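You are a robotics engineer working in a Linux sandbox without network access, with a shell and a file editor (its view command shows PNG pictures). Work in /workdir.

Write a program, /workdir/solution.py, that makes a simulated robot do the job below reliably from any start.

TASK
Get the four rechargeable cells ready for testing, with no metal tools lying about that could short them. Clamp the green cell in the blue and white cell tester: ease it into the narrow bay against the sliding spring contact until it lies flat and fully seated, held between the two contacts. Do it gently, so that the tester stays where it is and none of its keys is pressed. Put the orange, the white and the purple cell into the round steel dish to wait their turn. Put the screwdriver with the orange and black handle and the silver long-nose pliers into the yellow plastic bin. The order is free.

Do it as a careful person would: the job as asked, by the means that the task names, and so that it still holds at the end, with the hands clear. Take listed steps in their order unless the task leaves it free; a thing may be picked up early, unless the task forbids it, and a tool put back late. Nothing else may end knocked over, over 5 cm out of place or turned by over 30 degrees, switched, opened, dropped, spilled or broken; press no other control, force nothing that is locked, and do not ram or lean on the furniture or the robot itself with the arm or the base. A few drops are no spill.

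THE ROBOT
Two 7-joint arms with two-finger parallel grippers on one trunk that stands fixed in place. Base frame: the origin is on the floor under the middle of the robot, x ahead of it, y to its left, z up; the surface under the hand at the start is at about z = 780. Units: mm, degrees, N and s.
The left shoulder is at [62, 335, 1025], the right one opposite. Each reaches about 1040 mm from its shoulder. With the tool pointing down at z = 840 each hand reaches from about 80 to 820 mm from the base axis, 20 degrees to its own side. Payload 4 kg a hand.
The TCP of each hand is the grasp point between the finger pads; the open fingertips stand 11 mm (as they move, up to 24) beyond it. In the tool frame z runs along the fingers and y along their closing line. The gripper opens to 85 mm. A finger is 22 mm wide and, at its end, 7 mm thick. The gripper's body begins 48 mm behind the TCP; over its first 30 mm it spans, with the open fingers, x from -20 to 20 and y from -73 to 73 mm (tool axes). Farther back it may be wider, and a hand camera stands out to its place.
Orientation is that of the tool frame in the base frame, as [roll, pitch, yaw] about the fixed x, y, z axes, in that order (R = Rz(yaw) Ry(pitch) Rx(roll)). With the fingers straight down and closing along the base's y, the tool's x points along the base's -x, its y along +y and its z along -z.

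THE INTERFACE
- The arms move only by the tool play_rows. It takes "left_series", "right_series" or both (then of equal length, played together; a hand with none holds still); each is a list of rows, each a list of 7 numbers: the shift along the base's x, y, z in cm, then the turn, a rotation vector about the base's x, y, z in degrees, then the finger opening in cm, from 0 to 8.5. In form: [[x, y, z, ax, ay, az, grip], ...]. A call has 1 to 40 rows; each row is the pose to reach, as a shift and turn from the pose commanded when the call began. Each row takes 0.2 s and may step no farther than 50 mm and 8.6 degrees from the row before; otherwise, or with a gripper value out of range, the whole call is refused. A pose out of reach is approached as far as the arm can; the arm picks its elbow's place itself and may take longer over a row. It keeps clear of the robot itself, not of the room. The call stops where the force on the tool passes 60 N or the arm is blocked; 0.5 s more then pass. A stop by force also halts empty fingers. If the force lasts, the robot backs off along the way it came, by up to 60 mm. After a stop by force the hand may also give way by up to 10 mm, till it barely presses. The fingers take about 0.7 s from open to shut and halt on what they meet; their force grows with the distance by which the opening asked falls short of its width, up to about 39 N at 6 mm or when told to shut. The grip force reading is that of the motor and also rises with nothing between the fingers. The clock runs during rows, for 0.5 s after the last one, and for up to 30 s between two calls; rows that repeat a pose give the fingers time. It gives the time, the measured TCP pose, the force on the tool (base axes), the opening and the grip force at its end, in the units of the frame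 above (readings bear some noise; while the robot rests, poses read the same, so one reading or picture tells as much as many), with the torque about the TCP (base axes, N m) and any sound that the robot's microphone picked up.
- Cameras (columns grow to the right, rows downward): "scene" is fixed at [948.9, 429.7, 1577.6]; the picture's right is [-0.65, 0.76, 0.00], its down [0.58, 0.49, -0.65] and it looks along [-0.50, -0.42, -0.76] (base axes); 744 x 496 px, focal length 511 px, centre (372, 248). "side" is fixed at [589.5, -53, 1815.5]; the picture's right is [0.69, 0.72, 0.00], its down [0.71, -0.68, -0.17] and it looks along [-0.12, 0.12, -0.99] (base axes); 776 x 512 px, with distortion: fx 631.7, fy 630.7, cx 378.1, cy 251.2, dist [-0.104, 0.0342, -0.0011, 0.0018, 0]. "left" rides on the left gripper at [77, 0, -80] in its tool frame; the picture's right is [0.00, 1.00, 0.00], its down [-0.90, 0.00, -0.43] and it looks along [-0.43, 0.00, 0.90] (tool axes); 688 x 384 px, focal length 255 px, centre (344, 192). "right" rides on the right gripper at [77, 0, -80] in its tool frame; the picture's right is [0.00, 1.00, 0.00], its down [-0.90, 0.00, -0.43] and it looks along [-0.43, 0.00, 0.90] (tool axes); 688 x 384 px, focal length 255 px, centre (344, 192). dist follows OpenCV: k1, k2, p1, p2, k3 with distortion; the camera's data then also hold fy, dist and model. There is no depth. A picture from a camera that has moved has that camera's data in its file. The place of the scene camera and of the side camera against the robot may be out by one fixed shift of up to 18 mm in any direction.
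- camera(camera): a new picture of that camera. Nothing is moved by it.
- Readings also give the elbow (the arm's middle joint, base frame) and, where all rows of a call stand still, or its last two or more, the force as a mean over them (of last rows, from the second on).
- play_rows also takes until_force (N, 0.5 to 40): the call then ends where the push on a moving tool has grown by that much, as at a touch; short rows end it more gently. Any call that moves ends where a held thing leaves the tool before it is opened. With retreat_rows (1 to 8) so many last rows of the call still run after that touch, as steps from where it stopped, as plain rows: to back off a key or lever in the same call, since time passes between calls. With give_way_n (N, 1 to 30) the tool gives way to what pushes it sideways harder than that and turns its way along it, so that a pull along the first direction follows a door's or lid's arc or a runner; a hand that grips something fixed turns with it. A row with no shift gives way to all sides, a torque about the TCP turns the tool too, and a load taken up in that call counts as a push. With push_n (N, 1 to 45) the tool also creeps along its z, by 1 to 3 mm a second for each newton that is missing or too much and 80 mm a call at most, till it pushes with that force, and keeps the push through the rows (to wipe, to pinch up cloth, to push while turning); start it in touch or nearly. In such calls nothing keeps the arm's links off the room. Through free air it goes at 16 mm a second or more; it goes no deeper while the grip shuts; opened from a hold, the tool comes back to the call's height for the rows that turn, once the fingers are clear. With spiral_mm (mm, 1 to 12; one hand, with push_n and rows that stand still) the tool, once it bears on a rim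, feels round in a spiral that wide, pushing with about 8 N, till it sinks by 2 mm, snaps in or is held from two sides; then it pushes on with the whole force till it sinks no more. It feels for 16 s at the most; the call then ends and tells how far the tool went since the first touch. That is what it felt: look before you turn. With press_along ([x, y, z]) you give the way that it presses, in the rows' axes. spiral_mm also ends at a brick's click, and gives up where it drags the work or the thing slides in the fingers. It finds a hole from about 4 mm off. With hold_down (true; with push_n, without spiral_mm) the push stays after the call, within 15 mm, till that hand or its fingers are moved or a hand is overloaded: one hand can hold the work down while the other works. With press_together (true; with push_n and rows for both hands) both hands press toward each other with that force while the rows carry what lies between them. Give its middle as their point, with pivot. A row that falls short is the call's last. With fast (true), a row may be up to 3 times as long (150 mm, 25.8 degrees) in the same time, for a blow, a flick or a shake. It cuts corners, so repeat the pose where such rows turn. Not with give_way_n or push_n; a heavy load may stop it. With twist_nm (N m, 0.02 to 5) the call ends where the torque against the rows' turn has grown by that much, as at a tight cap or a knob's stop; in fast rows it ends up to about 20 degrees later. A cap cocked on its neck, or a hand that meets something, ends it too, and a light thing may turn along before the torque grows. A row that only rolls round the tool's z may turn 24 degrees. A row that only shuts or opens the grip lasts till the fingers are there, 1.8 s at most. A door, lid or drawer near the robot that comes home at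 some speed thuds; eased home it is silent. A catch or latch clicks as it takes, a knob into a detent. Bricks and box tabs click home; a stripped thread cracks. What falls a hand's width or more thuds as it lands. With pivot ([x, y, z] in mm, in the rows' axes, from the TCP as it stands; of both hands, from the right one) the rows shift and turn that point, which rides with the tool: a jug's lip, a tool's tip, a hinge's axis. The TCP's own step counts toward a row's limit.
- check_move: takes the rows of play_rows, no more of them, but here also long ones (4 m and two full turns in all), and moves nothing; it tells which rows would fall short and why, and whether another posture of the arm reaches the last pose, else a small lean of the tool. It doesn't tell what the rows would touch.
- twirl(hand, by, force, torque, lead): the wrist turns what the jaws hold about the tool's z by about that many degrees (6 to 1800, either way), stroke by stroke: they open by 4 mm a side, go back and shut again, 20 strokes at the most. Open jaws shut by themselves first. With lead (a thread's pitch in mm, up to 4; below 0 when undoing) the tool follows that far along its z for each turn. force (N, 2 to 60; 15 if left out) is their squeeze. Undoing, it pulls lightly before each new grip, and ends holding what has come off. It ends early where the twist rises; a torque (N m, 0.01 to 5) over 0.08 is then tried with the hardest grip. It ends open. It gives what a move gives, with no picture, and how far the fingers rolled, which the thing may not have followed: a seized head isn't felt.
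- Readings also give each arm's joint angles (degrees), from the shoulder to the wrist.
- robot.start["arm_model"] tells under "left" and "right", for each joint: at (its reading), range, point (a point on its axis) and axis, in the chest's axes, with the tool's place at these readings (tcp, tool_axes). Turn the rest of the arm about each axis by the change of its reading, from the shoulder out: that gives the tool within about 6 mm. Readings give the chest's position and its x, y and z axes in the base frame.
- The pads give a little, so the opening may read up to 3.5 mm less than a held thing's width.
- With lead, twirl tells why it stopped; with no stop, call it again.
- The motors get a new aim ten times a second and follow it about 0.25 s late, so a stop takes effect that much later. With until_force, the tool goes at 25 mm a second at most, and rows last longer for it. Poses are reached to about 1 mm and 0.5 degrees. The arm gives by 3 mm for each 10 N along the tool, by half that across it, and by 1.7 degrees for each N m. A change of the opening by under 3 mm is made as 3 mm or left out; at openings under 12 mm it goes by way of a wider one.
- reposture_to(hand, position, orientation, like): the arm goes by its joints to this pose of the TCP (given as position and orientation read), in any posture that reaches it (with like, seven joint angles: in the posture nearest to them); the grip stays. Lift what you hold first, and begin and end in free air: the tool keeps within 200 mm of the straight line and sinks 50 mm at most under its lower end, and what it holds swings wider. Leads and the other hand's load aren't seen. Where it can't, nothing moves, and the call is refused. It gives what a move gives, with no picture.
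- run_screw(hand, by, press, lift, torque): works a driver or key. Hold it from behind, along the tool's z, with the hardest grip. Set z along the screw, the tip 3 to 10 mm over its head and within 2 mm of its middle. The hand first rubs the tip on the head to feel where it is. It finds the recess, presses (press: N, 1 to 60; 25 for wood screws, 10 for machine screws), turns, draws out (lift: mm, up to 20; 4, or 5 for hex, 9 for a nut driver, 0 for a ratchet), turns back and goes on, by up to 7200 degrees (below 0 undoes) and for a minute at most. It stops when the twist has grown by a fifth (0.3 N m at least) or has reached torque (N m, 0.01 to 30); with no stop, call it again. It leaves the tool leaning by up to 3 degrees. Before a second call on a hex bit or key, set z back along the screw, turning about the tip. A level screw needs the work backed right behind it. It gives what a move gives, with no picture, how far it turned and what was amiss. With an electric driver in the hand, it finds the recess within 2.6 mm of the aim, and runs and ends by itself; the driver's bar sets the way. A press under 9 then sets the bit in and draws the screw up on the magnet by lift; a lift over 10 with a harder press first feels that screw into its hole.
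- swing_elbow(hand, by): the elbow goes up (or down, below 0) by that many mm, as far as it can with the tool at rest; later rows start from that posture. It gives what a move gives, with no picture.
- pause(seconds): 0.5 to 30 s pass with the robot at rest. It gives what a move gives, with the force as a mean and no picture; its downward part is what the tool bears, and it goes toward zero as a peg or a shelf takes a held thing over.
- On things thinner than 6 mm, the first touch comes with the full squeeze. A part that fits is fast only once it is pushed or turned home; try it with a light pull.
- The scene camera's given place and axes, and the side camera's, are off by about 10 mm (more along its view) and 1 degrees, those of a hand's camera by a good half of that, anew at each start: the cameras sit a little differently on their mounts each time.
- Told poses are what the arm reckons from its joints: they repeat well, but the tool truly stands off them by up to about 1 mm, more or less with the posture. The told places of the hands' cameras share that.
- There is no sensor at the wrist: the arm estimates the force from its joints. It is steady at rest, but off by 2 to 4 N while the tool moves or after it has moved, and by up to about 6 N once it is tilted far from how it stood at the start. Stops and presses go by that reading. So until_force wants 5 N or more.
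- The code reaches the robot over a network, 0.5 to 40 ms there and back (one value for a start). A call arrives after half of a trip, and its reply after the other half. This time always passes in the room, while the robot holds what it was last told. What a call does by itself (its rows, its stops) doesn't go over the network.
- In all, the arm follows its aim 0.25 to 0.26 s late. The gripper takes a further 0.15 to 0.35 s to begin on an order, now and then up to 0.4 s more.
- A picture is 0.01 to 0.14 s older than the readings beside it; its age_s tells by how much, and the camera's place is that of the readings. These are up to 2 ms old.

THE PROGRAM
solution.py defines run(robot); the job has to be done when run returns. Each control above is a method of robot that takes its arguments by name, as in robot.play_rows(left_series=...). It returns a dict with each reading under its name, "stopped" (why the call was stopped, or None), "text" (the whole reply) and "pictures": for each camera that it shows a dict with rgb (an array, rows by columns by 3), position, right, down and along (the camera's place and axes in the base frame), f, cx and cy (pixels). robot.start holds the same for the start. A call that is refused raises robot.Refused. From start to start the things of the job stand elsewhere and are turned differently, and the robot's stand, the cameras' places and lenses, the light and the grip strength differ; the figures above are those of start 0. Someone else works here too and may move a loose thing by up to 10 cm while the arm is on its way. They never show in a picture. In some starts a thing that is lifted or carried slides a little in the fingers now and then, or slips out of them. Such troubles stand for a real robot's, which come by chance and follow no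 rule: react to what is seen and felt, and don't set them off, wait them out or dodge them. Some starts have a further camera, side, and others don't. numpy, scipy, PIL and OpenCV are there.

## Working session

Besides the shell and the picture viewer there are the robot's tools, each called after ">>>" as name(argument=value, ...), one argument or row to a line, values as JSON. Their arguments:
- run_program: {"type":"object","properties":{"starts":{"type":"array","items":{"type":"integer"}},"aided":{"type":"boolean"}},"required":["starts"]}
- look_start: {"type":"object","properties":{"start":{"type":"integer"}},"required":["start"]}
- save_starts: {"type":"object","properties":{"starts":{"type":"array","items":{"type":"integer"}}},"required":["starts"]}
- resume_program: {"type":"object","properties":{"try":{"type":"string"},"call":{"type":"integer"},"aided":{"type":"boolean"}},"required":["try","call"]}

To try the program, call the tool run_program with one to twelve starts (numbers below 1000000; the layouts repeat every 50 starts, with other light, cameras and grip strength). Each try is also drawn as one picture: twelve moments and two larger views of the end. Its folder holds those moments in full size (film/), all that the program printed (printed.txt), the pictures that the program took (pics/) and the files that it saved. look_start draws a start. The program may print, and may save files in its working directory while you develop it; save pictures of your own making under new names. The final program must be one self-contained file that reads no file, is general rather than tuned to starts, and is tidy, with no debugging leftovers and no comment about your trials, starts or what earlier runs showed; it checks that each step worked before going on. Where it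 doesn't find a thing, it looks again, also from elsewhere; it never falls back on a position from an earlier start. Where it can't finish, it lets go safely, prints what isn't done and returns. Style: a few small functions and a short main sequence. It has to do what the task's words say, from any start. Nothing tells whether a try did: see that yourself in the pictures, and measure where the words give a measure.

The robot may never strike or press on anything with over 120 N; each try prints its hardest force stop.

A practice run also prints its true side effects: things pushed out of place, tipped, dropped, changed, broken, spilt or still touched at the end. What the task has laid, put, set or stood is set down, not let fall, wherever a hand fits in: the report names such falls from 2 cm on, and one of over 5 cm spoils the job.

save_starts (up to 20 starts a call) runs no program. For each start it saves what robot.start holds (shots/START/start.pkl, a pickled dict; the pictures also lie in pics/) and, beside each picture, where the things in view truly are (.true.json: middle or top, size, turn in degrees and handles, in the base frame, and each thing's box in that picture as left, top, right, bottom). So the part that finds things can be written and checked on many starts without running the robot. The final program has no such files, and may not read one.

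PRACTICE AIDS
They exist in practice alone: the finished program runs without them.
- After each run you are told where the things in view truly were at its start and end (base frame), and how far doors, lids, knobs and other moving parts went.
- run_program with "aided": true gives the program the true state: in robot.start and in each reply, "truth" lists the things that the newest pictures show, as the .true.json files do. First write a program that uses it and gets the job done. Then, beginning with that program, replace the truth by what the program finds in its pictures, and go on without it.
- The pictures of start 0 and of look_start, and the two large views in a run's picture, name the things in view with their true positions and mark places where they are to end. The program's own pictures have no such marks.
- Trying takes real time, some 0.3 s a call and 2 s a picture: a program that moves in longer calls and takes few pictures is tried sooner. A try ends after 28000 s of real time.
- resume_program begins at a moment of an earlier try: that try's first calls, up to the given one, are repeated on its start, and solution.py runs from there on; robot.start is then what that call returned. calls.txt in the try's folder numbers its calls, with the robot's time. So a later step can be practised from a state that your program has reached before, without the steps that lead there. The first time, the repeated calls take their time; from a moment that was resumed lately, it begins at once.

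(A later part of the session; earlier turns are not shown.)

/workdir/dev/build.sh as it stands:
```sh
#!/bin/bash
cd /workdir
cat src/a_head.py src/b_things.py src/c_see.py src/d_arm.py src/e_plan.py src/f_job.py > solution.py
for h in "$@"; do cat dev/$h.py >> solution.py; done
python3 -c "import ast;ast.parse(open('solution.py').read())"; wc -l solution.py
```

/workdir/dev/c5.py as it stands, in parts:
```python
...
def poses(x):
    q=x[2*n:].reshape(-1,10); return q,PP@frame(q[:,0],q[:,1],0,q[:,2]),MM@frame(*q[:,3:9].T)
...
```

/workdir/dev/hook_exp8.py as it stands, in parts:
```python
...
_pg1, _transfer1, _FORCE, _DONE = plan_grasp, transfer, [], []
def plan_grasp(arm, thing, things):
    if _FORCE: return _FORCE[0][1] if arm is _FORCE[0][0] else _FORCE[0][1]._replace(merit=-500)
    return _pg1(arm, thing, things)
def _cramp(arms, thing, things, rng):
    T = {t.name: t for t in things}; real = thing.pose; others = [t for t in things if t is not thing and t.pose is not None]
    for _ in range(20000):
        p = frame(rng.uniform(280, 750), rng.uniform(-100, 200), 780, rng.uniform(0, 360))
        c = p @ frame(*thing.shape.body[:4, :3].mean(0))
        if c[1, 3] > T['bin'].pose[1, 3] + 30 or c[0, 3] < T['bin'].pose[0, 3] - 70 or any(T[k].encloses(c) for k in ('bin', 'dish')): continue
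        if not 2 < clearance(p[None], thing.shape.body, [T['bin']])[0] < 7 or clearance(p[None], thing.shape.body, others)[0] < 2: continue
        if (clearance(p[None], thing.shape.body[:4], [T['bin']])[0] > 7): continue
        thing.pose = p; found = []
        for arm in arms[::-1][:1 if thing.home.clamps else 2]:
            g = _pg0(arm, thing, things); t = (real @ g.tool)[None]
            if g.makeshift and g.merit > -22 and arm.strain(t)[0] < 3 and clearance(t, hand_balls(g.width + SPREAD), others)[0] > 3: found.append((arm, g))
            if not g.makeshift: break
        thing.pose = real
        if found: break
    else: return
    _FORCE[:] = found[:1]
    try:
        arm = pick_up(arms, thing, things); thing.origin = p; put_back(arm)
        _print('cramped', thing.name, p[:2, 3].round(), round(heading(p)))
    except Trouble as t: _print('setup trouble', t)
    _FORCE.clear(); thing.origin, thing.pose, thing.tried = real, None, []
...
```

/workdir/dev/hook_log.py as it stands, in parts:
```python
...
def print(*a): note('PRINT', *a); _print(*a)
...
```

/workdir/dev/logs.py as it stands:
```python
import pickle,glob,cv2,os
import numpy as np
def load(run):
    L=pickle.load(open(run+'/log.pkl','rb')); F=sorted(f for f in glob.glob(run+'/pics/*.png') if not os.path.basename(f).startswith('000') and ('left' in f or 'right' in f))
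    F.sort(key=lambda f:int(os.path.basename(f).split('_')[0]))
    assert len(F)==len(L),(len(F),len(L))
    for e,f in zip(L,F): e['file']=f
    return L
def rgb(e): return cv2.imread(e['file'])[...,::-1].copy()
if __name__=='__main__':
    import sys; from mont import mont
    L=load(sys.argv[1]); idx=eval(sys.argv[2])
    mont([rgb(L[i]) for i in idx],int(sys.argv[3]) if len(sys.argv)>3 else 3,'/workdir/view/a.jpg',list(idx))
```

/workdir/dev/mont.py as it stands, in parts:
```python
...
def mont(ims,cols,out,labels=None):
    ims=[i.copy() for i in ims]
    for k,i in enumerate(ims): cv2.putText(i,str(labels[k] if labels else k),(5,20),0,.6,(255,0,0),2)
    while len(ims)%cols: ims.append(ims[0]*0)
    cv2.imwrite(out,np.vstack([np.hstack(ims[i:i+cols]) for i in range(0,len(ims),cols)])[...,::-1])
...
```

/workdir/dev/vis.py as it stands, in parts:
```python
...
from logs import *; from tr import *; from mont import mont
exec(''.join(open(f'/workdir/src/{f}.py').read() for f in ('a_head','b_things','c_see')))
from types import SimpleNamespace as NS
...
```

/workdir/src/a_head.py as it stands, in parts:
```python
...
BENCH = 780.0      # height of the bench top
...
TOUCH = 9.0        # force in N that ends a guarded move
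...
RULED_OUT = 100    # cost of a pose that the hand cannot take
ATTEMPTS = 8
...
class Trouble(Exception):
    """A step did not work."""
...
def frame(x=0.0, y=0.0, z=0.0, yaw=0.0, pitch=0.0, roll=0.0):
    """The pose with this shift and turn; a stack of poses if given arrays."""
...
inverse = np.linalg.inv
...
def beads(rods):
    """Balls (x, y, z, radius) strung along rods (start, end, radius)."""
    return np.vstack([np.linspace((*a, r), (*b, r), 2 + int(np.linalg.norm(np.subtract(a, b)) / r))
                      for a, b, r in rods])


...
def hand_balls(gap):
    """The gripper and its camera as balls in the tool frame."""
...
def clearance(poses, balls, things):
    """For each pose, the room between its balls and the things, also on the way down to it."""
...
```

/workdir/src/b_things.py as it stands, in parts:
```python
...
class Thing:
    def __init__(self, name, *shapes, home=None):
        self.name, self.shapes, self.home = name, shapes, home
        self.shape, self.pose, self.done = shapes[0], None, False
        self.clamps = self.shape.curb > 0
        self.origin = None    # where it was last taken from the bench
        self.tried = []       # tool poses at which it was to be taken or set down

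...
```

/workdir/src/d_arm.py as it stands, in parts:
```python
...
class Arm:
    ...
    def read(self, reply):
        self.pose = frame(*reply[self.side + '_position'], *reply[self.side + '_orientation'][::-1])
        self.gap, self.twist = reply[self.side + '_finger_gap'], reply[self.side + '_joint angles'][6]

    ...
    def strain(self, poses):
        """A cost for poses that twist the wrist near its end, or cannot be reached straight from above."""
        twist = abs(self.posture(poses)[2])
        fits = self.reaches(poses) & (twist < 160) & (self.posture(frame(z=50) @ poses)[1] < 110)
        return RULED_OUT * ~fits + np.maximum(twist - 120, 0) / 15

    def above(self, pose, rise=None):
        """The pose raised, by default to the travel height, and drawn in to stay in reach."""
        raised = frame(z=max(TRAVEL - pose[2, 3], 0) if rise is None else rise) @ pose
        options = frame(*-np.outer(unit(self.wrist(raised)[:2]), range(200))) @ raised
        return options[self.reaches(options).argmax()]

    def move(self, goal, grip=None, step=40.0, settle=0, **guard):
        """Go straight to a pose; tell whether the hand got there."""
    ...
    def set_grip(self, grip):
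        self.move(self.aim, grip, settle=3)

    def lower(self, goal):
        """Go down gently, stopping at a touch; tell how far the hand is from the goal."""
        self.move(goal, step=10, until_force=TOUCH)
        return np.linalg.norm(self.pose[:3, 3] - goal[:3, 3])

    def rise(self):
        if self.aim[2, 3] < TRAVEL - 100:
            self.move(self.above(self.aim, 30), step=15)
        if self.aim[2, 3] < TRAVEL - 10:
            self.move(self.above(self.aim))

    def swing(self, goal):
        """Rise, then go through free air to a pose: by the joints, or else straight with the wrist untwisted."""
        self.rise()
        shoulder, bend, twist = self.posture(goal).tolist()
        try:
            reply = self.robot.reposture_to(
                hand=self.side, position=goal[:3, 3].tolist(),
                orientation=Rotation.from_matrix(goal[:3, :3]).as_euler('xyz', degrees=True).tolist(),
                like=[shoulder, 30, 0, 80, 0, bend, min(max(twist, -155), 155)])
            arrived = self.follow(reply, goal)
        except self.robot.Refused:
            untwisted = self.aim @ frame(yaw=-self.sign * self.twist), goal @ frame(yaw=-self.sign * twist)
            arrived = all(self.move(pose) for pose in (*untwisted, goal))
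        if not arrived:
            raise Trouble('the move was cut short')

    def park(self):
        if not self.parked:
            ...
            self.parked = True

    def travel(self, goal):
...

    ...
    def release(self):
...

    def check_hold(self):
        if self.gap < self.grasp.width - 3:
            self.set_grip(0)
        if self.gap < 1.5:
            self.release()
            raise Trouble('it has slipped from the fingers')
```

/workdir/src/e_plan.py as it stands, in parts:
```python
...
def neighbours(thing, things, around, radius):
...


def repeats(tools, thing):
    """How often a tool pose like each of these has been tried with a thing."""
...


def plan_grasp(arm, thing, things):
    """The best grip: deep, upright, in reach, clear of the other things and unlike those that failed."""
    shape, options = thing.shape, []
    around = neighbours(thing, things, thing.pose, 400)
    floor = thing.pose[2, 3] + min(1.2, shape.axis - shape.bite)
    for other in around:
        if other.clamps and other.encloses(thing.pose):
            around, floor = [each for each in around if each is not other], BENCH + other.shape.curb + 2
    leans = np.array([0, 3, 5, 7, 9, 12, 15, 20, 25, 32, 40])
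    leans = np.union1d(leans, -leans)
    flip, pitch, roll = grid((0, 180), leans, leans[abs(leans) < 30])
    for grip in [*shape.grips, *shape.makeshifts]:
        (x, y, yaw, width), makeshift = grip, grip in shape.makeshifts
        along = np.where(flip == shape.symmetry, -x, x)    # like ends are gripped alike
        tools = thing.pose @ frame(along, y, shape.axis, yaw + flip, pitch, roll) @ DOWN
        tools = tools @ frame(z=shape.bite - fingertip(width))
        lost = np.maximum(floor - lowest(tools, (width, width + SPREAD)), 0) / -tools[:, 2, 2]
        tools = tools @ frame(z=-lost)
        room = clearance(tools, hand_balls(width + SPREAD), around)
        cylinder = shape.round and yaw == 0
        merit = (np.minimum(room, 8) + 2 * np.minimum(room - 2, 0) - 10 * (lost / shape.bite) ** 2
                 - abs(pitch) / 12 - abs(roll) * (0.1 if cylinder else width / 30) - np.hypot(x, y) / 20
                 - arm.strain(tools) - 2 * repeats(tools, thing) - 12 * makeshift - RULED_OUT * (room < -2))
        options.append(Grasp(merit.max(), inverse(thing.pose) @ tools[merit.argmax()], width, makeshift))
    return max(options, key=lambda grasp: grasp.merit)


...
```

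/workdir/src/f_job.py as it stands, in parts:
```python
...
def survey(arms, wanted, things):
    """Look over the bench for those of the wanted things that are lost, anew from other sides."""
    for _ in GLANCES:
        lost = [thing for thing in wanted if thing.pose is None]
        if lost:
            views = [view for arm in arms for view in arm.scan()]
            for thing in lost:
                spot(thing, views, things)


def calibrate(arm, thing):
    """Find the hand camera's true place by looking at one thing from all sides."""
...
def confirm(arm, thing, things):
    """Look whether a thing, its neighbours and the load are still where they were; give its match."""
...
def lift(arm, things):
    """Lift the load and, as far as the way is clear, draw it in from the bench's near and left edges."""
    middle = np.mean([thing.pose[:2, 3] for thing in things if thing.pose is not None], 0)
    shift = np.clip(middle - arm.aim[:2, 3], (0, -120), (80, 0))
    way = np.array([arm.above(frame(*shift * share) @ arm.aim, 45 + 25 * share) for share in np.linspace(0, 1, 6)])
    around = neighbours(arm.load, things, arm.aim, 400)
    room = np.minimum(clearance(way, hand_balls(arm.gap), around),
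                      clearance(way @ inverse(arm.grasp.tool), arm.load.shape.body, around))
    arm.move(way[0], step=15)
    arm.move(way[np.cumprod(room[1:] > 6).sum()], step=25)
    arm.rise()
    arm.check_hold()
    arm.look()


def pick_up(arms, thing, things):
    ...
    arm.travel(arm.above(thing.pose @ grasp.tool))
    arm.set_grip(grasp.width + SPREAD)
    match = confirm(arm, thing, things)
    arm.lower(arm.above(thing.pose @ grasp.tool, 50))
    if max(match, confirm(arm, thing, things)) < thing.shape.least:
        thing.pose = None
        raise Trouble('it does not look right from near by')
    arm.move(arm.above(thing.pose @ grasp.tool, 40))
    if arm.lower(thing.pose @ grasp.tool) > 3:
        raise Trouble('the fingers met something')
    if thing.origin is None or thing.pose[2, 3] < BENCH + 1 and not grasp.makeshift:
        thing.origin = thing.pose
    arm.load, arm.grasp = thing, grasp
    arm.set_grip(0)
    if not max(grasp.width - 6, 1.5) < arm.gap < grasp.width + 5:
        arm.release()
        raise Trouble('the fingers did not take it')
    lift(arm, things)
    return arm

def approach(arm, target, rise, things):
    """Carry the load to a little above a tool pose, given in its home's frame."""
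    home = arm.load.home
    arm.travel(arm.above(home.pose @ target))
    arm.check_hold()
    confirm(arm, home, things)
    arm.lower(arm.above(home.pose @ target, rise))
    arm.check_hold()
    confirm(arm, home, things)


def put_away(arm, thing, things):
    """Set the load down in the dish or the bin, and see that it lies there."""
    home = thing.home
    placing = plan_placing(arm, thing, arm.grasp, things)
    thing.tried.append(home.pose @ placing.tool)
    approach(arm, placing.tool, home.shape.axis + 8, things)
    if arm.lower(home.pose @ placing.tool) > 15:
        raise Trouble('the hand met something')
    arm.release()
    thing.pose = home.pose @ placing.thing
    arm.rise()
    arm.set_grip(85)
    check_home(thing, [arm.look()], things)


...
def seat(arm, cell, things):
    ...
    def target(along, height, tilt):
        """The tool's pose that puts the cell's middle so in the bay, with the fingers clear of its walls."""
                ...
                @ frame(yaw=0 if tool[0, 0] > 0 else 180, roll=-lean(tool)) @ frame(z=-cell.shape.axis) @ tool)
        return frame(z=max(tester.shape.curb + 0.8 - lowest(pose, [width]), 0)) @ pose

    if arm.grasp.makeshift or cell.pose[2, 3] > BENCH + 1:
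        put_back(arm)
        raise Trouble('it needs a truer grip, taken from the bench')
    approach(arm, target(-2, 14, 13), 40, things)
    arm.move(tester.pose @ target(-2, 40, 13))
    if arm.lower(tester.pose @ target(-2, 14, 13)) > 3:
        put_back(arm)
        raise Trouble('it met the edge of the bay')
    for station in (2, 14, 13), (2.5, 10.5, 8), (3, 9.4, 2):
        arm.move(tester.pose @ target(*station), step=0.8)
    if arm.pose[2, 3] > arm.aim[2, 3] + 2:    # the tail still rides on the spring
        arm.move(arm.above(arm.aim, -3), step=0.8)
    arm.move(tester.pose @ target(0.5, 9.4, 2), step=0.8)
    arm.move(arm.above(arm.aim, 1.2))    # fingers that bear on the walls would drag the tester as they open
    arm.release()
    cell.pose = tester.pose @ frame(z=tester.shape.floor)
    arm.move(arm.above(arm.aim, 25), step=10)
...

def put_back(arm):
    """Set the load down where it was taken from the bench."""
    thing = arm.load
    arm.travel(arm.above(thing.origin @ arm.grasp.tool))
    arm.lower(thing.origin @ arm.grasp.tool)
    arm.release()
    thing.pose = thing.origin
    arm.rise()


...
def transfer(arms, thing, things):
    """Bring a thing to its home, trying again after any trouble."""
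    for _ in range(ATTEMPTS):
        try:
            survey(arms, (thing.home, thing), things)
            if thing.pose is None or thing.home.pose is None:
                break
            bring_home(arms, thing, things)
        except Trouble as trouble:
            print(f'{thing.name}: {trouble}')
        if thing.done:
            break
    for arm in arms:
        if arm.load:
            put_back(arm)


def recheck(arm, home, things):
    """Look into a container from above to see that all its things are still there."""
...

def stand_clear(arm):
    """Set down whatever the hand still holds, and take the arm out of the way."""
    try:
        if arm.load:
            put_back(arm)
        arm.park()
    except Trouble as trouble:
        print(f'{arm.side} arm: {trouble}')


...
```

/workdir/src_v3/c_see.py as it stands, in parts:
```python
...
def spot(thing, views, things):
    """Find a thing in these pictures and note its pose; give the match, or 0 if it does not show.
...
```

```bash
cd /workdir/runs/062_start3; awk '/JOB white/,/JOB green/' log.txt | awk '/cramped|GRASP|SPOT purple|PRINT|LOOK|put_back|pick_up|JOB/' | awk '/JOB purple/{p=1} p' | grep -v -E "scan" | cut -c1-135 | sed 's/\/follow//; s/ j7.*//' | head -90
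```

```text
JOB purple cell
    SPOT purple cell 0.96 [501.6  78.6 780. ] 88.3 err [-2.5  0.3  0. ] 0.3  
    GRASP left -8.5 [12.  -3.3 27.6] [ -9.   0. 180.] 14
    GRASP right -8.5 [12.  -3.3 27.6] [ -9.   0. 180.] 14
   521.4 left pick_up/travel/swing [504.9  90.3 990.2] gap 85.2 F [0.5 1.7 1.6]
   523.5 left pick_up/set_grip/move [505.   90.3 990.3] gap 29.7 F [0.  1.6 1.8]
LOOK 53 bring_home/pick_up/confirm/look
    SPOT purple cell 0.73 [500.7  79.  780. ] 88.6 err [-2.   1.2  0. ] 0.6  
   530.0 left pick_up/lower/move [504.3  91.2 857.5] gap 29.7 F [-1.7 -0.6  1.7]
LOOK 54 bring_home/pick_up/confirm/look
    SPOT purple cell 0.51 [501.8  78.3 780. ] 88.9 err [-2.7  0.2  0. ] 0.9  
   531.4 left bring_home/pick_up/move [505.7  90.5 846.9] gap 29.7 F [-1.5 -0.1  2.4]
   533.5 left pick_up/lower/move [506.5  90.8 810.7] gap 30.3 F [-1.3  2.7  8.1]
PRINT purple cell: the fingers met something
    GRASP left -6.9 [12.  -3.3 27.6] [ 9.  0. -0.] 14
    GRASP right -7.5 [12.  -3.3 27.6] [ 9.  0. -0.] 14
   552.6 left pick_up/travel/swing [504.8  90.5 989.8] gap 29.7 F [-1.2 -0.1  1.2]
   553.9 left pick_up/set_grip/move [504.9  90.5 989.9] gap 29.7 F [-1.2 -0.1  1.2]
LOOK 55 bring_home/pick_up/confirm/look
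    SPOT purple cell 0.96 [494.3  79.4 780. ] 88.7 err [-1.6  0.6  0. ] -0.3 JUMP 8 
   560.3 left pick_up/lower/move [498.3  91.1 857.8] gap 29.7 F [-1.4 -0.1  1.9]
LOOK 56 bring_home/pick_up/confirm/look
    SPOT purple cell 0.94 [494.6  80.2 780. ] 89.1 err [-0.8  0.4  0. ] 0.1  
   561.9 left bring_home/pick_up/move [498.   91.9 847.8] gap 29.7 F [-0.1 -1.1  2.7]
   564.0 left pick_up/lower/move [499.3  92.4 810.9] gap 30.0 F [-0.9  1.3  9.7]
PRINT purple cell: the fingers met something
    GRASP left -12.1 [ 0.   2.7 23.9] [  0.  -9. -90.] 50
    GRASP right -11.2 [ 0.   2.7 23.9] [  0.  -9. -90.] 50
   583.5 right pick_up/travel/swing [491.4  80.  990.5] gap 57.9 F [ 0.2  0.9 -1.8]
   585.0 right pick_up/set_grip/move [491.5  79.9 990.5] gap 66.0 F [ 0.2  1.  -1.8]
LOOK 57 bring_home/pick_up/confirm/look
    SPOT purple cell 0.86 [492.4  80.7 780. ] 91.6 err [-0.4 -0.3  0. ] -0.4  
   591.2 right pick_up/lower/move [490.4  80.3 853.9] gap 66.0 F [-0.3  1.3 -0.1]
LOOK 58 bring_home/pick_up/confirm/look
    SPOT purple cell 0.00   
PRINT purple cell: lost sight of the purple cell
    SPOT purple cell 0.88 [492.7  80.8 780. ] -88.5 err [-0.2 -0.7  0. ] -0.5  
    GRASP left -9.8 [-12.    4.5  28.3] [-12.   0.   0.] 14
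    GRASP right -9.8 [-12.    4.5  28.3] [-12.   0.   0.] 14
   645.3 left pick_up/travel/swing [497.   92.9 990.2] gap 29.7 F [-1.4  0.7  1.4]
   646.6 left pick_up/set_grip/move [497.1  93.1 990.3] gap 29.7 F [-1.3  0.7  1.3]
LOOK 63 bring_home/pick_up/confirm/look
    SPOT purple cell 0.00   
PRINT purple cell: lost sight of the purple cell
    SPOT purple cell 0.89 [492.6  79.7 780. ] 91.4 err [-1.3 -0.5  0. ] -0.6  
    GRASP left -4.3 [12.  -4.5 28.3] [12.  0. -0.] 14
    GRASP right -4.7 [12.  -4.5 28.3] [12.  0. -0.] 14
   689.3 left pick_up/travel/swing [496.9  91.2 989.3] gap 29.7 F [-1.9  0.2  0.8]
   690.6 left pick_up/set_grip/move [496.8  91.7 989.5] gap 29.7 F [-2.   0.3  0.8]
LOOK 68 bring_home/pick_up/confirm/look
    SPOT purple cell 0.82 [491.3  79.4 780. ] 91.7 err [-1.6  0.8  0. ] -0.3  
   697.0 left pick_up/lower/move [495.2  91.5 858.3] gap 29.7 F [-1.4  0.7  2.1]
LOOK 69 bring_home/pick_up/confirm/look
    SPOT purple cell 0.81 [491.8  80.2 780. ] 92.0 err [-0.8  0.3  0. ] -0.0  
   698.2 left bring_home/pick_up/move [495.5  92.5 848.2] gap 29.7 F [-1.2 -0.7  0.2]
   700.0 left pick_up/lower/move [497.5  92.  828.9] gap 30.0 F [0.6 0.8 1.5]
PRINT purple cell: the fingers met something
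    GRASP left -12.2 [ 8.5 -4.8 29.2] [12. -9. -0.] 14
    GRASP right -12.2 [ 8.5 -4.8 29.2] [-12.   9. 180.] 14
   717.0 right pick_up/travel/swing [496.4  89.1 990.3] gap 66.0 F [ 0.3  0.6 -2. ]
   719.1 right pick_up/set_grip/move [496.4  89.  990.2] gap 30.0 F [ 0.5  0.6 -2. ]
LOOK 70 bring_home/pick_up/confirm/look
    SPOT purple cell 0.00   
PRINT purple cell: lost sight of the purple cell
    SPOT purple cell 0.90 [492.7  79.  780. ] 91.6 err [-2.  -0.6  0. ] -0.4  
    GRASP left -5.2 [12.  -4.5 28.3] [-12.   0. 180.] 14
    GRASP right -5.2 [12.  -4.5 28.3] [-12.   0. 180.] 14
   759.9 left pick_up/travel/swing [497.   91.1 990.2] gap 29.7 F [-1.8  0.   0.8]
   761.2 left pick_up/set_grip/move [497.   91.2 990.3] gap 29.7 F [-1.7  0.1  0.8]
LOOK 75 bring_home/pick_up/confirm/look
    SPOT purple cell 0.51 [491.5  79.5 780. ] 91.2 err [-1.5  0.5  0. ] -0.8  
   767.7 left pick_up/lower/move [495.5  91.5 858.3] gap 29.7 F [-1.2 -1.1  0.9]
LOOK 76 bring_home/pick_up/confirm/look
    SPOT purple cell 0.00   
PRINT purple cell: lost sight of the purple cell
    SPOT purple cell 0.91 [492.2  79.3 780. ] 91.4 err [-1.7 -0.1  0. ] -0.6  
    GRASP left -4.4 [12.  -4.5 28.3] [12.  0. -0.] 14
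    GRASP right -4.8 [12.  -4.5 28.3] [12.  0. -0.] 14
   806.5 left pick_up/travel/swing [496.4  91.3 989.5] gap 29.7 F [-0.8  0.9  1.2]
   807.9 left pick_up/set_grip/move [496.3  91.6 990. ] gap 29.7 F [-0.8  1.   1.3]
LOOK 81 bring_home/pick_up/confirm/look
    SPOT purple cell 0.66 [491.6  79.6 780. ] 90.7 err [-1.4  0.5  0. ] -1.3  
   814.6 left pick_up/lower/move [495.7  91.8 857.8] gap 29.7 F [-1.4 -0.3  1.8]
LOOK 82 bring_home/pick_up/confirm/look
    SPOT purple cell 0.64 [491.6  79.8 780. ] 91.5 err [-1.1  0.4  0. ] -0.5  
PRINT purple cell: it does not look right from near by
   829.4 right pick_up/travel/swing [320.5 -63.6 990. ] gap 30.0 F [-0.6 -0.4 -1.8]
   831.3 right pick_up/set_grip/move [320.7 -63.7 990. ] gap 66.0 F [-0.5 -0.5 -1.8]
LOOK 83 transfer/pick_up/confirm/look
   838.1 right pick_up/lower/move [322.5 -61.9 854.8] gap 66.0 F [ 0.8  1.2 -1.4]
```

```bash
cd /workdir/dev; python3 - <<'EOF'
import sys,re; sys.path.insert(0,'/workdir/dev')
from vis import *
ims=[];lab=[]
for run in ('062_start12','062_start3'):
    L=load('/workdir/runs/'+run); look=None
    for l in open(f'/workdir/runs/{run}/log.txt'):
        if l.startswith('LOOK'): look=int(l.split()[1])
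        m=re.match(r'PRINT (\w+ cell): (lost sight|it does not)',l)
        if m:
            e=L[look]; im=rgb(e); P=e['known'][m[1]]; q=(inverse(e['tool']@e['mount'])@P@[0,0,7,1])[:3]; px=q[:2]/q[2]*e['pic']['f']+[e['pic']['cx'],e['pic']['cy']]
            cv2.circle(im,px.astype(int).tolist(),45,(255,0,0),1)
            ims.append(cv2.resize(cv2.getRectSubPix(im,(200,200),tuple(map(float,px))),(210,210))); lab.append(f"{run[9:]}:{look} {m[1][0]} z{e['tool'][2,3]:.0f}")
mont(ims[:12],6,'/workdir/view/a.jpg',lab)
EOF
cd ../runs/062_start3; grep -n -B12 "cramped purple" log.txt | cut -c1-140 | head -5; awk '/JOB white/,/JOB purple/' log.txt | grep -E "PRINT|GRASP|PLACE|held|stop" | cut -c1-160; python3 - <<'EOF'
import pickle
L=pickle.load(open('log.pkl','rb')); last=None
for i,e in enumerate(L):
    c=e['truth'].get('purple rechargeable cell',{}).get('centre')
    if c and c!=last: print(i,e['job'],e['tag'],c,e['truth'].get('steel parts dish',{}).get('centre')); last=c
EOF
```

```text
    GRASP left -55.0 [-2.  15.  24.8] [  5. -40. -90.] 50
    PLACE left 13.2 [42.   5.3 14. ] 90.0
    GRASP right -70.2 [-23.5  12.6  31.6] [-25. -25.   0.] 14
    PLACE right 13.2 [-37.8   0.   14. ] -120.0
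PRINT white cell: there is no room to grip it
    GRASP left -47.6 [  1.2 -14.4  24.1] [  3. -40.  90.] 50
    PLACE left 13.2 [-33.6 -21.   14. ] 120.0
    GRASP right -69.4 [ 23.5 -12.6  31.6] [-25. -25. 180.] 14
    PLACE right 13.2 [-4.2 36.8 14. ] -140.0
   395.9 left pick_up/lower/move/follow [283.9  22.7 910.7] gap 66.3 F [-1.1 -1.3  0.8] j7 34.2 stopped in row 10 (left hand): the force on the tool changed by 
    PLACE left 13.2 [-33.6 -21.   14. ] 120.0
    PLACE left 13.1 [29.4 15.8 14. ] -60.0
    PLACE right 13.1 [29.4 15.8 14. ] -60.0
   480.9 right put_back/lower/move/follow [458.6  82.3 928.4] gap 50.1 F [ 1.6 -1.7  0.4] j7 -46.1 stopped in row 8 (right hand): the force on the tool changed 
0 None calibrate/scan/overlook/look [420.0, -110.0, 787.0] [582.0, 98.0, 801.0]
48 None transfer/pick_up/lift/look [458.0, -110.0, 974.0] [582.0, 98.0, 801.0]
49 purple cell survey/scan/overlook/look [502.0, 81.0, 787.0] [582.0, 98.0, 801.0]
55 purple cell bring_home/pick_up/confirm/look [495.0, 81.0, 787.0] [578.0, 97.0, 801.0]
57 purple cell bring_home/pick_up/confirm/look [492.0, 81.0, 787.0] [572.0, 95.0, 801.0]
86 green cell survey/scan/overlook/look [502.0, 82.0, 787.0] [570.0, 96.0, 801.0]
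```

View /workdir/view/a.jpg

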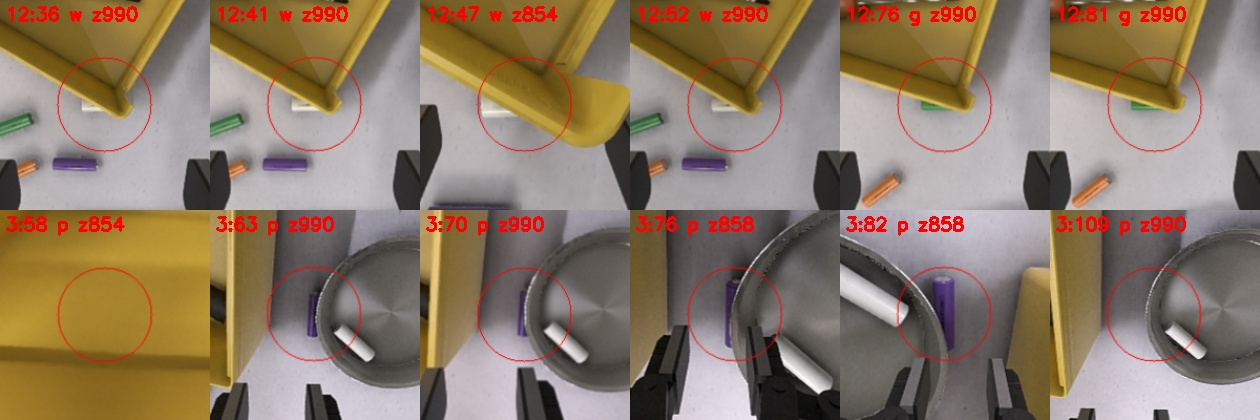

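```bash
cd /workdir/runs; for f in $(ls -d 0[2-5]*_start*/ | tail -90); do [ -f $f/log.txt ] && grep -H "lower" $f/log.txt | grep -E "stopped in|OOR" ; done | sed 's/stopped in row.*//; s/\/follow//; s/log.txt://' | cut -c1-130 | tail -30; ls -d */ | wc -l; cat */log.txt | grep -c "lower/move"
```

```text
027_start68//   221.5 right put_away/lower/move [244.5 125.4 817. ] gap 33.1 F [ 0.5 -1.3  1.6] j7 -103.2 
029_start69//   217.2 right put_away/lower/move [279.  209.8 820. ] gap 33.1 F [ 2.   1.4 -0.5] j7 -45.3 
029_start71//   230.8 right put_away/lower/move [465.4 186.7 819.3] gap 33.3 F [-2.4  0.4 -0.3] j7 111.1 
029_start73//   222.4 left put_away/lower/move [441.3 146.3 818.7] gap 33.2 F [ 0.6  0.5 -0.2] j7 144.0 
029_start74//   214.9 left put_away/lower/move [398.9 250.6 820.5] gap 33.3 F [-0.6  0.5  2.2] j7 -69.4 
029_start75//   248.7 right put_away/lower/move [278.5 159.7 819.5] gap 33.6 F [-0.8 -0.3  1. ] j7 -50.8 
036_start106//   222.6 left put_away/lower/move [298.4 146.3 819.8] gap 32.9 F [0.2 2.6 1.8] j7 -119.0 
036_start77//   288.8 right put_away/lower/move [280.4 114.5 818.8] gap 33.7 F [ 1.4 -0.2  1.7] j7 93.7 
036_start79//   216.6 left put_away/lower/move [412.7 117.5 819.1] gap 33.5 F [-1.6  0.4  1.3] j7 -18.5 
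036_start80//   169.3 left put_away/lower/move [359.6  91.4 894.9] gap 0.0 F [-0.2  1.3  0.9] j7 -73.0 
036_start80//   251.2 right put_away/lower/move [353.3  84.8 819.3] gap 32.3 F [-0.4  0.   0.3] j7 -44.5 
036_start82//   223.9 right put_away/lower/move [329.9 215.9 819.5] gap 33.5 F [-1.1  0.5  0.8] j7 103.4 
036_start84//   221.9 right put_away/lower/move [401.  194.4 819.7] gap 31.9 F [0.2 0.6 3.6] j7 88.8 
040_start101//   223.5 left put_away/lower/move [330.7 159.6 820.4] gap 34.0 F [-1.1 -0.7  2.5] j7 -14.4 
040_start103//   223.6 left put_away/lower/move [276.9 125.3 817.6] gap 33.4 F [-2.2 -2.2  0.8] j7 95.3 
040_start116//   228.2 right put_away/lower/move [245.8 165.9 819.4] gap 33.2 F [-0.5  2.1  2.8] j7 -82.3 
040_start124//   218.3 left put_away/lower/move [402.9 251.4 820.5] gap 33.2 F [0.6 0.  1.7] j7 -67.8 
040_start132//   228.4 right put_away/lower/move [328.6 215.3 819.3] gap 31.8 F [-0.5  1.6 -0.1] j7 101.7 
040_start62//   232.0 right put_away/lower/move [406.9 119.  819.2] gap 33.2 F [ 0.4 -0.9  2.1] j7 94.3 
040_start82//   224.5 right put_away/lower/move [330.1 232.1 819.2] gap 33.5 F [-0.5  0.7 -0.1] j7 86.2 
041_start102//   222.3 left put_away/lower/move [279.6 114.9 818.3] gap 31.8 F [1.  0.5 1.8] j7 -81.6 
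041_start104//   255.4 left put_away/lower/move [280.5 114.1 819. ] gap 31.6 F [-0.8  0.5  0.4] j7 -82.7 
041_start105//   226.1 left put_away/lower/move [280.3 114.3 820.7] gap 33.1 F [-1.1 -0.3  3.2] j7 95.4 
041_start109//   230.7 right put_away/lower/move [280.  115.3 819.9] gap 33.6 F [-0.3 -0.8  0.6] j7 94.3 
041_start111//   292.7 left put_away/lower/move [278.5 115.1 826.6] gap 33.1 F [-0.7 -1.8  1.8] j7 -43.2 
041_start113//   246.5 right put_away/lower/move [378.2 166.2 819.7] gap 33.1 F [-0.6  0.9  1.9] j7 112.1 
045_start36//   225.2 right put_away/lower/move [417.1 151.2 819.9] gap 33.7 F [ 1.5  0.  -1.1] j7 121.0 
045_start47//   215.0 left put_away/lower/move [281.3 170.  817. ] gap 33.1 F [-0.5  1.8  1.2] j7 -72.8 
045_start49//   215.2 right put_away/lower/move [329.3 114.6 819.1] gap 33.2 F [-1.1  0.1  1.2] j7 100.1 
050_start111//   251.9 right put_back/lower/move [263.4 -82.4 809.8] gap 13.7 F [0.7 0.2 1.2] j7 24.5 
174
4048
```

```bash
cd /workdir; cat > dev/sub.py <<'EOF'
def sub(f,a,b):
    p=f'/workdir/src/{f}.py'; s=open(p).read(); assert s.count(a)==1,(f,a,s.count(a)); open(p,'w').write(s.replace(a,b))
EOF
cd dev; python3 - <<'EOF'
from sub import sub
sub('d_arm','''    def lower(self, goal):
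        """Go down gently, stopping at a touch; tell how far the hand is from the goal."""
        self.move(goal, step=10, until_force=TOUCH)
        return np.linalg.norm(self.pose[:3, 3] - goal[:3, 3])
''','''    def lower(self, goal, slack=15):
        """Go down gently. A touch ends the move, and means trouble if it leaves more than the slack to go."""
        self.move(goal, step=10, until_force=TOUCH)
        self.check_hold()
        if np.linalg.norm(self.pose[:3, 3] - goal[:3, 3]) > slack:
            raise Trouble('the hand met something')
''')
sub('d_arm','''        if not arrived:
            raise Trouble('the move was cut short')
''','''        self.check_hold()
        if not arrived:
            raise Trouble('the move was cut short')
''')
sub('d_arm','''        if self.gap < self.grasp.width - 3:
            self.set_grip(0)
        if self.gap < 1.5:
''','''        if self.load and self.gap < self.grasp.width - 3:
            self.set_grip(0)
        if self.load and self.gap < 1.5:
''')
sub('e_plan','''def plan_grasp(arm, thing, things):
    """The best grip: deep, upright, in reach, clear of the other things and unlike those that failed."""
    shape, options = thing.shape, []
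''','''def leeway(arm, tools, things):
    """The room that the hand and its load have at these tool poses."""
    around = neighbours(arm.load, things, tools[0], 400)
    return np.minimum(clearance(tools, hand_balls(arm.gap), around),
                      clearance(tools @ inverse(arm.grasp.tool), arm.load.shape.body, around))


def plan_grasp(arm, thing, things):
    """The best grip: deep, upright, in reach, in sight, clear of the other things and unlike those that failed."""
    shape, options = thing.shape, []
    sight = beads([((0, 0, 10), arm.mount[:3, 3] - (0, 0, 50), 5)])
''')
sub('e_plan','''        cylinder = shape.round and yaw == 0
        merit = (np.minimum(room, 8) + 2 * np.minimum(room - 2, 0) - 10 * (lost / shape.bite) ** 2
                 - abs(pitch) / 12 - abs(roll) * (0.1 if cylinder else width / 30) - np.hypot(x, y) / 20
                 - arm.strain(tools) - 2 * repeats(tools, thing) - 12 * makeshift - RULED_OUT * (room < -2))
''','''        hidden = clearance(tools, sight, around) < 0
        merit = (np.minimum(room, 8) + 2 * np.minimum(room - 2, 0) - RULED_OUT * (room < -2) - 15 * hidden
                 - 10 * (lost / shape.bite) ** 2 - np.hypot(x, y) / 20 - 12 * makeshift
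                 - abs(pitch) / 12 - abs(roll) * (0.1 if shape.round and yaw == 0 else width / 30)
                 - arm.strain(tools) - 2 * repeats(tools, thing))
''')
sub('f_job','''                spot(thing, views, things)


def calibrate''','''                if spot(thing, views, things) and thing.origin is None:
                    thing.origin = thing.pose


def calibrate''')
sub('b_things',"self.origin = None    # where it was last taken from the bench","self.origin = None    # a place on the bench that it has left free")
sub('f_job','''    around = neighbours(arm.load, things, arm.aim, 400)
    room = np.minimum(clearance(way, hand_balls(arm.gap), around),
                      clearance(way @ inverse(arm.grasp.tool), arm.load.shape.body, around))
    arm.move(way[0], step=15)
    arm.move(way[np.cumprod(room[1:] > 6).sum()], step=25)
''','''    free = leeway(arm, way[1:], things) > 6
    arm.move(way[0], step=15)
    arm.move(way[np.cumprod(free).sum()], step=25)
''')
sub('f_job','''    if arm.lower(thing.pose @ grasp.tool) > 3:
        raise Trouble('the fingers met something')
    if thing.origin is None or thing.pose[2, 3] < BENCH + 1 and not grasp.makeshift:
''','''    arm.lower(thing.pose @ grasp.tool, slack=3)
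    if thing.pose[2, 3] < BENCH + 1 and not grasp.makeshift:
''')
sub('f_job','''    arm.travel(arm.above(home.pose @ target))
    arm.check_hold()
    confirm(arm, home, things)
    arm.lower(arm.above(home.pose @ target, rise))
    arm.check_hold()
''','''    arm.travel(arm.above(home.pose @ target))
    confirm(arm, home, things)
    arm.lower(arm.above(home.pose @ target, rise))
''')
sub('f_job','''    if arm.lower(home.pose @ placing.tool) > 15:
        raise Trouble('the hand met something')
''','''    arm.lower(home.pose @ placing.tool)
''')
sub('f_job','''        put_back(arm)
        raise Trouble('it needs a truer grip''','''        put_back(arm, things)
        raise Trouble('it needs a truer grip''')
sub('f_job','''    if arm.lower(tester.pose @ target(-2, 14, 13)) > 3:
        put_back(arm)
        raise Trouble('it met the edge of the bay')
''','''    try:
        arm.lower(tester.pose @ target(-2, 14, 13), slack=3)
    except Trouble:
        put_back(arm, things)
        raise
''')
sub('f_job','''def put_back(arm):
    """Set the load down where it was taken from the bench."""
    thing = arm.load
    arm.travel(arm.above(thing.origin @ arm.grasp.tool))
    arm.lower(thing.origin @ arm.grasp.tool)
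    arm.release()
    thing.pose = thing.origin
    arm.rise()
''','''def put_back(arm, things):
    """Set any load down at the place that it left free on the bench, turned so that the hand has room."""
    thing, turns = arm.load, np.arange(-180, 180, 30)
    if thing:
        tools = thing.origin @ frame(yaw=turns) @ arm.grasp.tool
        cost = abs(turns) / 10 + 2 * repeats(tools, thing) + arm.strain(tools)
        tool = tools[np.argmin(cost + RULED_OUT * (leeway(arm, tools, things) < 3))]
        thing.tried.append(tool)
        arm.travel(arm.above(tool))
        arm.lower(tool)
        arm.release()
        thing.pose = tool @ inverse(arm.grasp.tool)
        arm.rise()
''')
sub('f_job','''        if arm.load:
            put_back(arm)


def recheck''','''        if arm.load:
            stand_clear(arm, things)


def recheck''')
sub('f_job','''def stand_clear(arm):
    """Set down whatever the hand still holds, and take the arm out of the way."""
    try:
        if arm.load:
            put_back(arm)
        arm.park()
    except Trouble as trouble:
        print(f'{arm.side} arm: {trouble}')
''','''def stand_clear(arm, things):
    """Set down whatever the hand still holds, and take the arm out of the way."""
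    for _ in range(ATTEMPTS):
        try:
            put_back(arm, things)
            arm.park()
            return
        except Trouble as trouble:
            print(f'{arm.side} arm: {trouble}')
''')
sub('f_job',"        stand_clear(arm)\n    for thing","        stand_clear(arm, things)\n    for thing")
EOF
cd ..; sed -i 's/put_back(arm)/put_back(arm, things)/' dev/hook_exp8.py; dev/build.sh tr hook_log hook_exp8; grep -n "lower(" src/*.py
```

```text
1160 solution.py
src/d_arm.py:70:    def lower(self, goal, slack=15):
src/d_arm.py:110:            self.lower(goal)
src/f_job.py:76:    arm.lower(arm.above(thing.pose @ grasp.tool, 50))
src/f_job.py:81:    arm.lower(thing.pose @ grasp.tool, slack=3)
src/f_job.py:98:    arm.lower(arm.above(home.pose @ target, rise))
src/f_job.py:108:    arm.lower(home.pose @ placing.tool)
src/f_job.py:147:        arm.lower(tester.pose @ target(-2, 14, 13), slack=3)
src/f_job.py:205:        arm.lower(tool)
```

>>> run_program(
  starts=[12,3,26],
  aided=true,
)

```text
start 12: the program ran to its end; ended at 593 s after 235 calls; force stops 0; side effects: none; picture: runs/063_start12/film.png
truly, at the start (base frame, mm): green rechargeable cell middle [336.0, -25.0, 787.0], turned -58.0 degrees; cell tester bay top [464.0, -157.0, 798.0], turned -78.0 degrees; orange rechargeable cell middle [349.0, -79.0, 787.0], turned 127.0 degrees; steel parts dish middle [600.0, 116.0, 801.0], turned -1.0 degrees; white rechargeable cell middle [666.0, -94.0, 787.0], turned 95.0 degrees; purple rechargeable cell middle [413.0, -55.0, 787.0], turned -80.0 degrees; cross screwdriver middle [588.0, -31.0, 795.0], turned -8.0 degrees; hardware bin middle [355.0, 137.0, 842.0], turned 71.0 degrees; long-nose pliers middle [755.0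, 187.0, 783.0], turned -177.0 degrees; inlet wire middle [364.0, -293.0, 817.0]; tester off button middle [458.0, -179.0, 800.0], slid to -0.0 (shut 0.0, open 2.0); tester zero button middle [470.0, -176.0, 800.0], slid to -0.0 (shut 0.0, open 2.0); tester hold button middle [482.0, -175.0, 800.0], slid to -0.0 (shut 0.0, open 2.0); earth wire middle [375.0, -283.0, 806.0]; tester test button middle [495.0, -173.0, 800.0], slid to -0.0 (shut 0.0, open 2.0); tester on button middle [509.0, -171.0, 800.0], slid to -0.0 (shut 0.0, open 2.0)
truly, at the end (base frame, mm): green rechargeable cell middle [466.0, -156.0, 805.0], turned -79.0 degrees; cell tester bay top [465.0, -156.0, 798.0], turned -79.0 degrees; orange rechargeable cell middle [349.0, -79.0, 787.0], turned 127.0 degrees; steel parts dish middle [600.0, 116.0, 801.0], turned -1.0 degrees; white rechargeable cell middle [579.0, 76.0, 801.0], turned -122.0 degrees; purple rechargeable cell middle [588.0, 150.0, 801.0], turned 159.0 degrees; cross screwdriver middle [362.0, 138.0, 799.0], turned 1.0 degrees; hardware bin middle [355.0, 137.0, 842.0], turned 71.0 degrees; long-nose pliers middle [755.0, 187.0, 783.0], turned -177.0 degrees; red link wire middle [328.0, -510.0, 849.0]; black link wire middle [320.0, -506.0, 846.0]; red link wire middle [331.0, -499.0, 846.0]; black link wire middle [334.0, -511.0, 839.0]; yellow control board middle [273.0, -500.0, 815.0], turned -90.0 degrees; fan wire middle [366.0, -530.0, 839.0]; sensor wire middle [397.0, -432.0, 835.0]
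truly, parts that move: tester off button slides from 0 (shut) to 2 (open) mm: -0 at the start, -0 to -0 on the way, -0 at the end; tester zero button slides from 0 (shut) to 2 (open) mm: -0 at the start, -0 to -0 on the way, -0 at the end; tester hold button slides from 0 (shut) to 2 (open) mm: -0 at the start, -0 to -0 on the way, -0 at the end; tester test button slides from 0 (shut) to 2 (open) mm: -0 at the start, -0 to -0 on the way, -0 at the end; tester on button slides from 0 (shut) to 2 (open) mm: -0 at the start, -0 to -0 on the way, -0 at the end; pliers handle turns from 0 (shut) to 28 (open) degrees: -0 at the start, -0 to -0 on the way, -0 at the end; mains fan rotor turns from 0 (shut) to 360 (open) degrees: -0 at the start, -0 to -0 on the way, -0 at the end; tester spring contact slides from 0 (shut) to 4 (open) mm: -0 at the start, -0 to 1.2 on the way, 0.5 at the end
cramped screwdriver [427.  14.] -13
cramped white cell [457.  31.] 62
setup trouble the bin moved

start 3: the program ran to its end; ended at 826 s after 304 calls; force stops 0; side effects: none; picture: runs/063_start3/film.png
truly, at the start (base frame, mm): green rechargeable cell middle [322.0, -60.0, 787.0], turned 115.0 degrees; cell tester bay top [464.0, -207.0, 798.0], turned -78.0 degrees; orange rechargeable cell middle [287.0, -126.0, 787.0], turned 176.0 degrees; steel parts dish middle [582.0, 98.0, 801.0], turned 163.0 degrees; white rechargeable cell middle [668.0, -159.0, 787.0], turned 98.0 degrees; purple rechargeable cell middle [420.0, -110.0, 787.0], turned -90.0 degrees; cross screwdriver middle [535.0, -44.0, 795.0], turned -174.0 degrees; hardware bin middle [334.0, 123.0, 842.0], turned -91.0 degrees; long-nose pliers middle [760.0, 40.0, 783.0], turned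 0.0 degrees; tester spring contact middle [440.0, -212.0, 804.0], slid to -0.0 (shut 0.0, open 4.0); tester off button middle [458.0, -229.0, 800.0], slid to -0.0 (shut 0.0, open 2.0); tester zero button middle [470.0, -226.0, 800.0], slid to -0.0 (shut 0.0, open 2.0); tester hold button middle [482.0, -225.0, 800.0], slid to -0.0 (shut 0.0, open 2.0); tester test button middle [495.0, -223.0, 800.0], slid to -0.0 (shut 0.0, open 2.0); tester on button middle [509.0, -221.0, 800.0], slid to -0.0 (shut 0.0, open 2.0); shielding bag with spare parts middle [406.0, -230.0, 786.0], turned -90.0 degrees
truly, at the end (base frame, mm): green rechargeable cell middle [465.0, -206.0, 805.0], turned 102.0 degrees; cell tester bay top [464.0, -207.0, 798.0], turned -78.0 degrees; orange rechargeable cell middle [287.0, -126.0, 787.0], turned 176.0 degrees; steel parts dish middle [582.0, 98.0, 801.0], turned 163.0 degrees; white rechargeable cell middle [560.0, 131.0, 801.0], turned -56.0 degrees; purple rechargeable cell middle [577.0, 63.0, 801.0], turned -37.0 degrees; cross screwdriver middle [324.0, 106.0, 799.0], turned 160.0 degrees; hardware bin middle [334.0, 124.0, 842.0], turned -91.0 degrees; long-nose pliers middle [760.0, 40.0, 783.0], turned 0.0 degrees; black link wire middle [320.0, -556.0, 846.0]; red link wire middle [328.0, -560.0, 849.0]; red link wire middle [331.0, -549.0, 846.0]; black link wire middle [334.0, -561.0, 839.0]; yellow control board middle [273.0, -550.0, 815.0], turned -90.0 degrees; sensor wire middle [397.0, -482.0, 835.0]; fan wire middle [366.0, -580.0, 839.0]
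truly, parts that move: tester spring contact slides from 0 (shut) to 4 (open) mm: -0 at the start, -0 to 0.5 on the way, 0.5 at the end; tester off button slides from 0 (shut) to 2 (open) mm: -0 at the start, -0 to -0 on the way, -0 at the end; tester zero button slides from 0 (shut) to 2 (open) mm: -0 at the start, -0 to -0 on the way, -0 at the end; tester hold button slides from 0 (shut) to 2 (open) mm: -0 at the start, -0 to -0 on the way, -0 at the end; tester test button slides from 0 (shut) to 2 (open) mm: -0 at the start, -0 to -0 on the way, -0 at the end; tester on button slides from 0 (shut) to 2 (open) mm: -0 at the start, -0 to -0 on the way, -0 at the end; pliers handle turns from 0 (shut) to 28 (open) degrees: -0 at the start, -0 to -0 on the way, -0 at the end; mains fan rotor turns from 0 (shut) to 360 (open) degrees: -0 at the start, -0 to -0 on the way, -0 at the end
cramped screwdriver [380.  22.] -8
cramped white cell [401.  30.] -173
white cell: the hand met something
setup trouble the hand met something
setup trouble the purple cell moved

start 26: the program ran to its end; ended at 998 s after 408 calls; force stops 0; side effects: white cell was dropped, not set down; white rechargeable cell was let fall 17 cm into its place; picture: runs/063_start26/film.png
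truly, at the start (base frame, mm): green rechargeable cell middle [316.0, -11.0, 787.0], turned -35.0 degrees; cell tester bay top [464.0, -157.0, 798.0], turned -78.0 degrees; orange rechargeable cell middle [325.0, -71.0, 787.0], turned -78.0 degrees; steel parts dish middle [628.0, 147.0, 801.0], turned 2.0 degrees; white rechargeable cell middle [654.0, -85.0, 787.0], turned 166.0 degrees; purple rechargeable cell middle [444.0, -62.0, 787.0], turned -123.0 degrees; cross screwdriver middle [557.0, 21.0, 795.0], turned -9.0 degrees; hardware bin middle [385.0, 165.0, 842.0], turned -90.0 degrees; long-nose pliers middle [754.0, 13.0, 783.0], turned 80.0 degrees; inlet wire middle [364.0, -293.0, 817.0]; mains fan rotor middle [323.0, -253.0, 800.0], turned to -0.0 degrees (shut 0.0, open 360.0); earth wire middle [375.0, -283.0, 806.0]; brown live wire middle [362.0, -296.0, 806.0]; tester off button middle [458.0, -179.0, 800.0], slid to -0.0 (shut 0.0, open 2.0); black mains panel middle [317.0, -257.0, 799.0], turned -90.0 degrees; shielding bag with spare parts middle [406.0, -180.0, 786.0], turned -90.0 degrees
truly, at the end (base frame, mm): green rechargeable cell middle [464.0, -156.0, 805.0], turned -78.0 degrees; cell tester bay top [464.0, -157.0, 798.0], turned -78.0 degrees; orange rechargeable cell middle [325.0, -71.0, 787.0], turned -78.0 degrees; steel parts dish middle [628.0, 147.0, 801.0], turned 2.0 degrees; white rechargeable cell middle [291.0, 174.0, 791.0], turned -151.0 degrees; purple rechargeable cell middle [661.0, 142.0, 801.0], turned 171.0 degrees; cross screwdriver middle [378.0, 156.0, 799.0], turned -32.0 degrees; hardware bin middle [385.0, 165.0, 842.0], turned -90.0 degrees; long-nose pliers middle [754.0, 13.0, 783.0], turned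 80.0 degrees; red link wire middle [328.0, -510.0, 849.0]; black link wire middle [320.0, -506.0, 846.0]; red link wire middle [331.0, -499.0, 846.0]; black link wire middle [334.0, -511.0, 839.0]; yellow control board middle [273.0, -500.0, 815.0], turned -90.0 degrees; fan wire middle [366.0, -530.0, 839.0]; sensor wire middle [397.0, -432.0, 835.0]
truly, parts that move: mains fan rotor turns from 0 (shut) to 360 (open) degrees: -0 at the start, -0 to -0 on the way, -0 at the end; tester off button slides from 0 (shut) to 2 (open) mm: -0 at the start, -0 to -0 on the way, -0 at the end; pliers handle turns from 0 (shut) to 28 (open) degrees: -0 at the start, -0 to -0 on the way, -0 at the end; tester zero button slides from 0 (shut) to 2 (open) mm: -0 at the start, -0 to -0 on the way, -0 at the end; tester hold button slides from 0 (shut) to 2 (open) mm: -0 at the start, -0 to -0 on the way, -0 at the end; tester on button slides from 0 (shut) to 2 (open) mm: -0 at the start, -0 to -0 on the way, -0 at the end; tester test button slides from 0 (shut) to 2 (open) mm: -0 at the start, -0 to -0 on the way, -0 at the end; tester spring contact slides from 0 (shut) to 4 (open) mm: -0 at the start, -0 to 0.4 on the way, 0.4 at the end
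cramped screwdriver [520.  82.] -137
screwdriver: the screwdriver moved
setup trouble the hand met something
white cell: it has slipped from the fingers
cramped purple cell [484.  74.] -166
setup trouble the hand met something
green cell: the green cell moved
Not done: the white cell could not be seen to lie in the dish.
```

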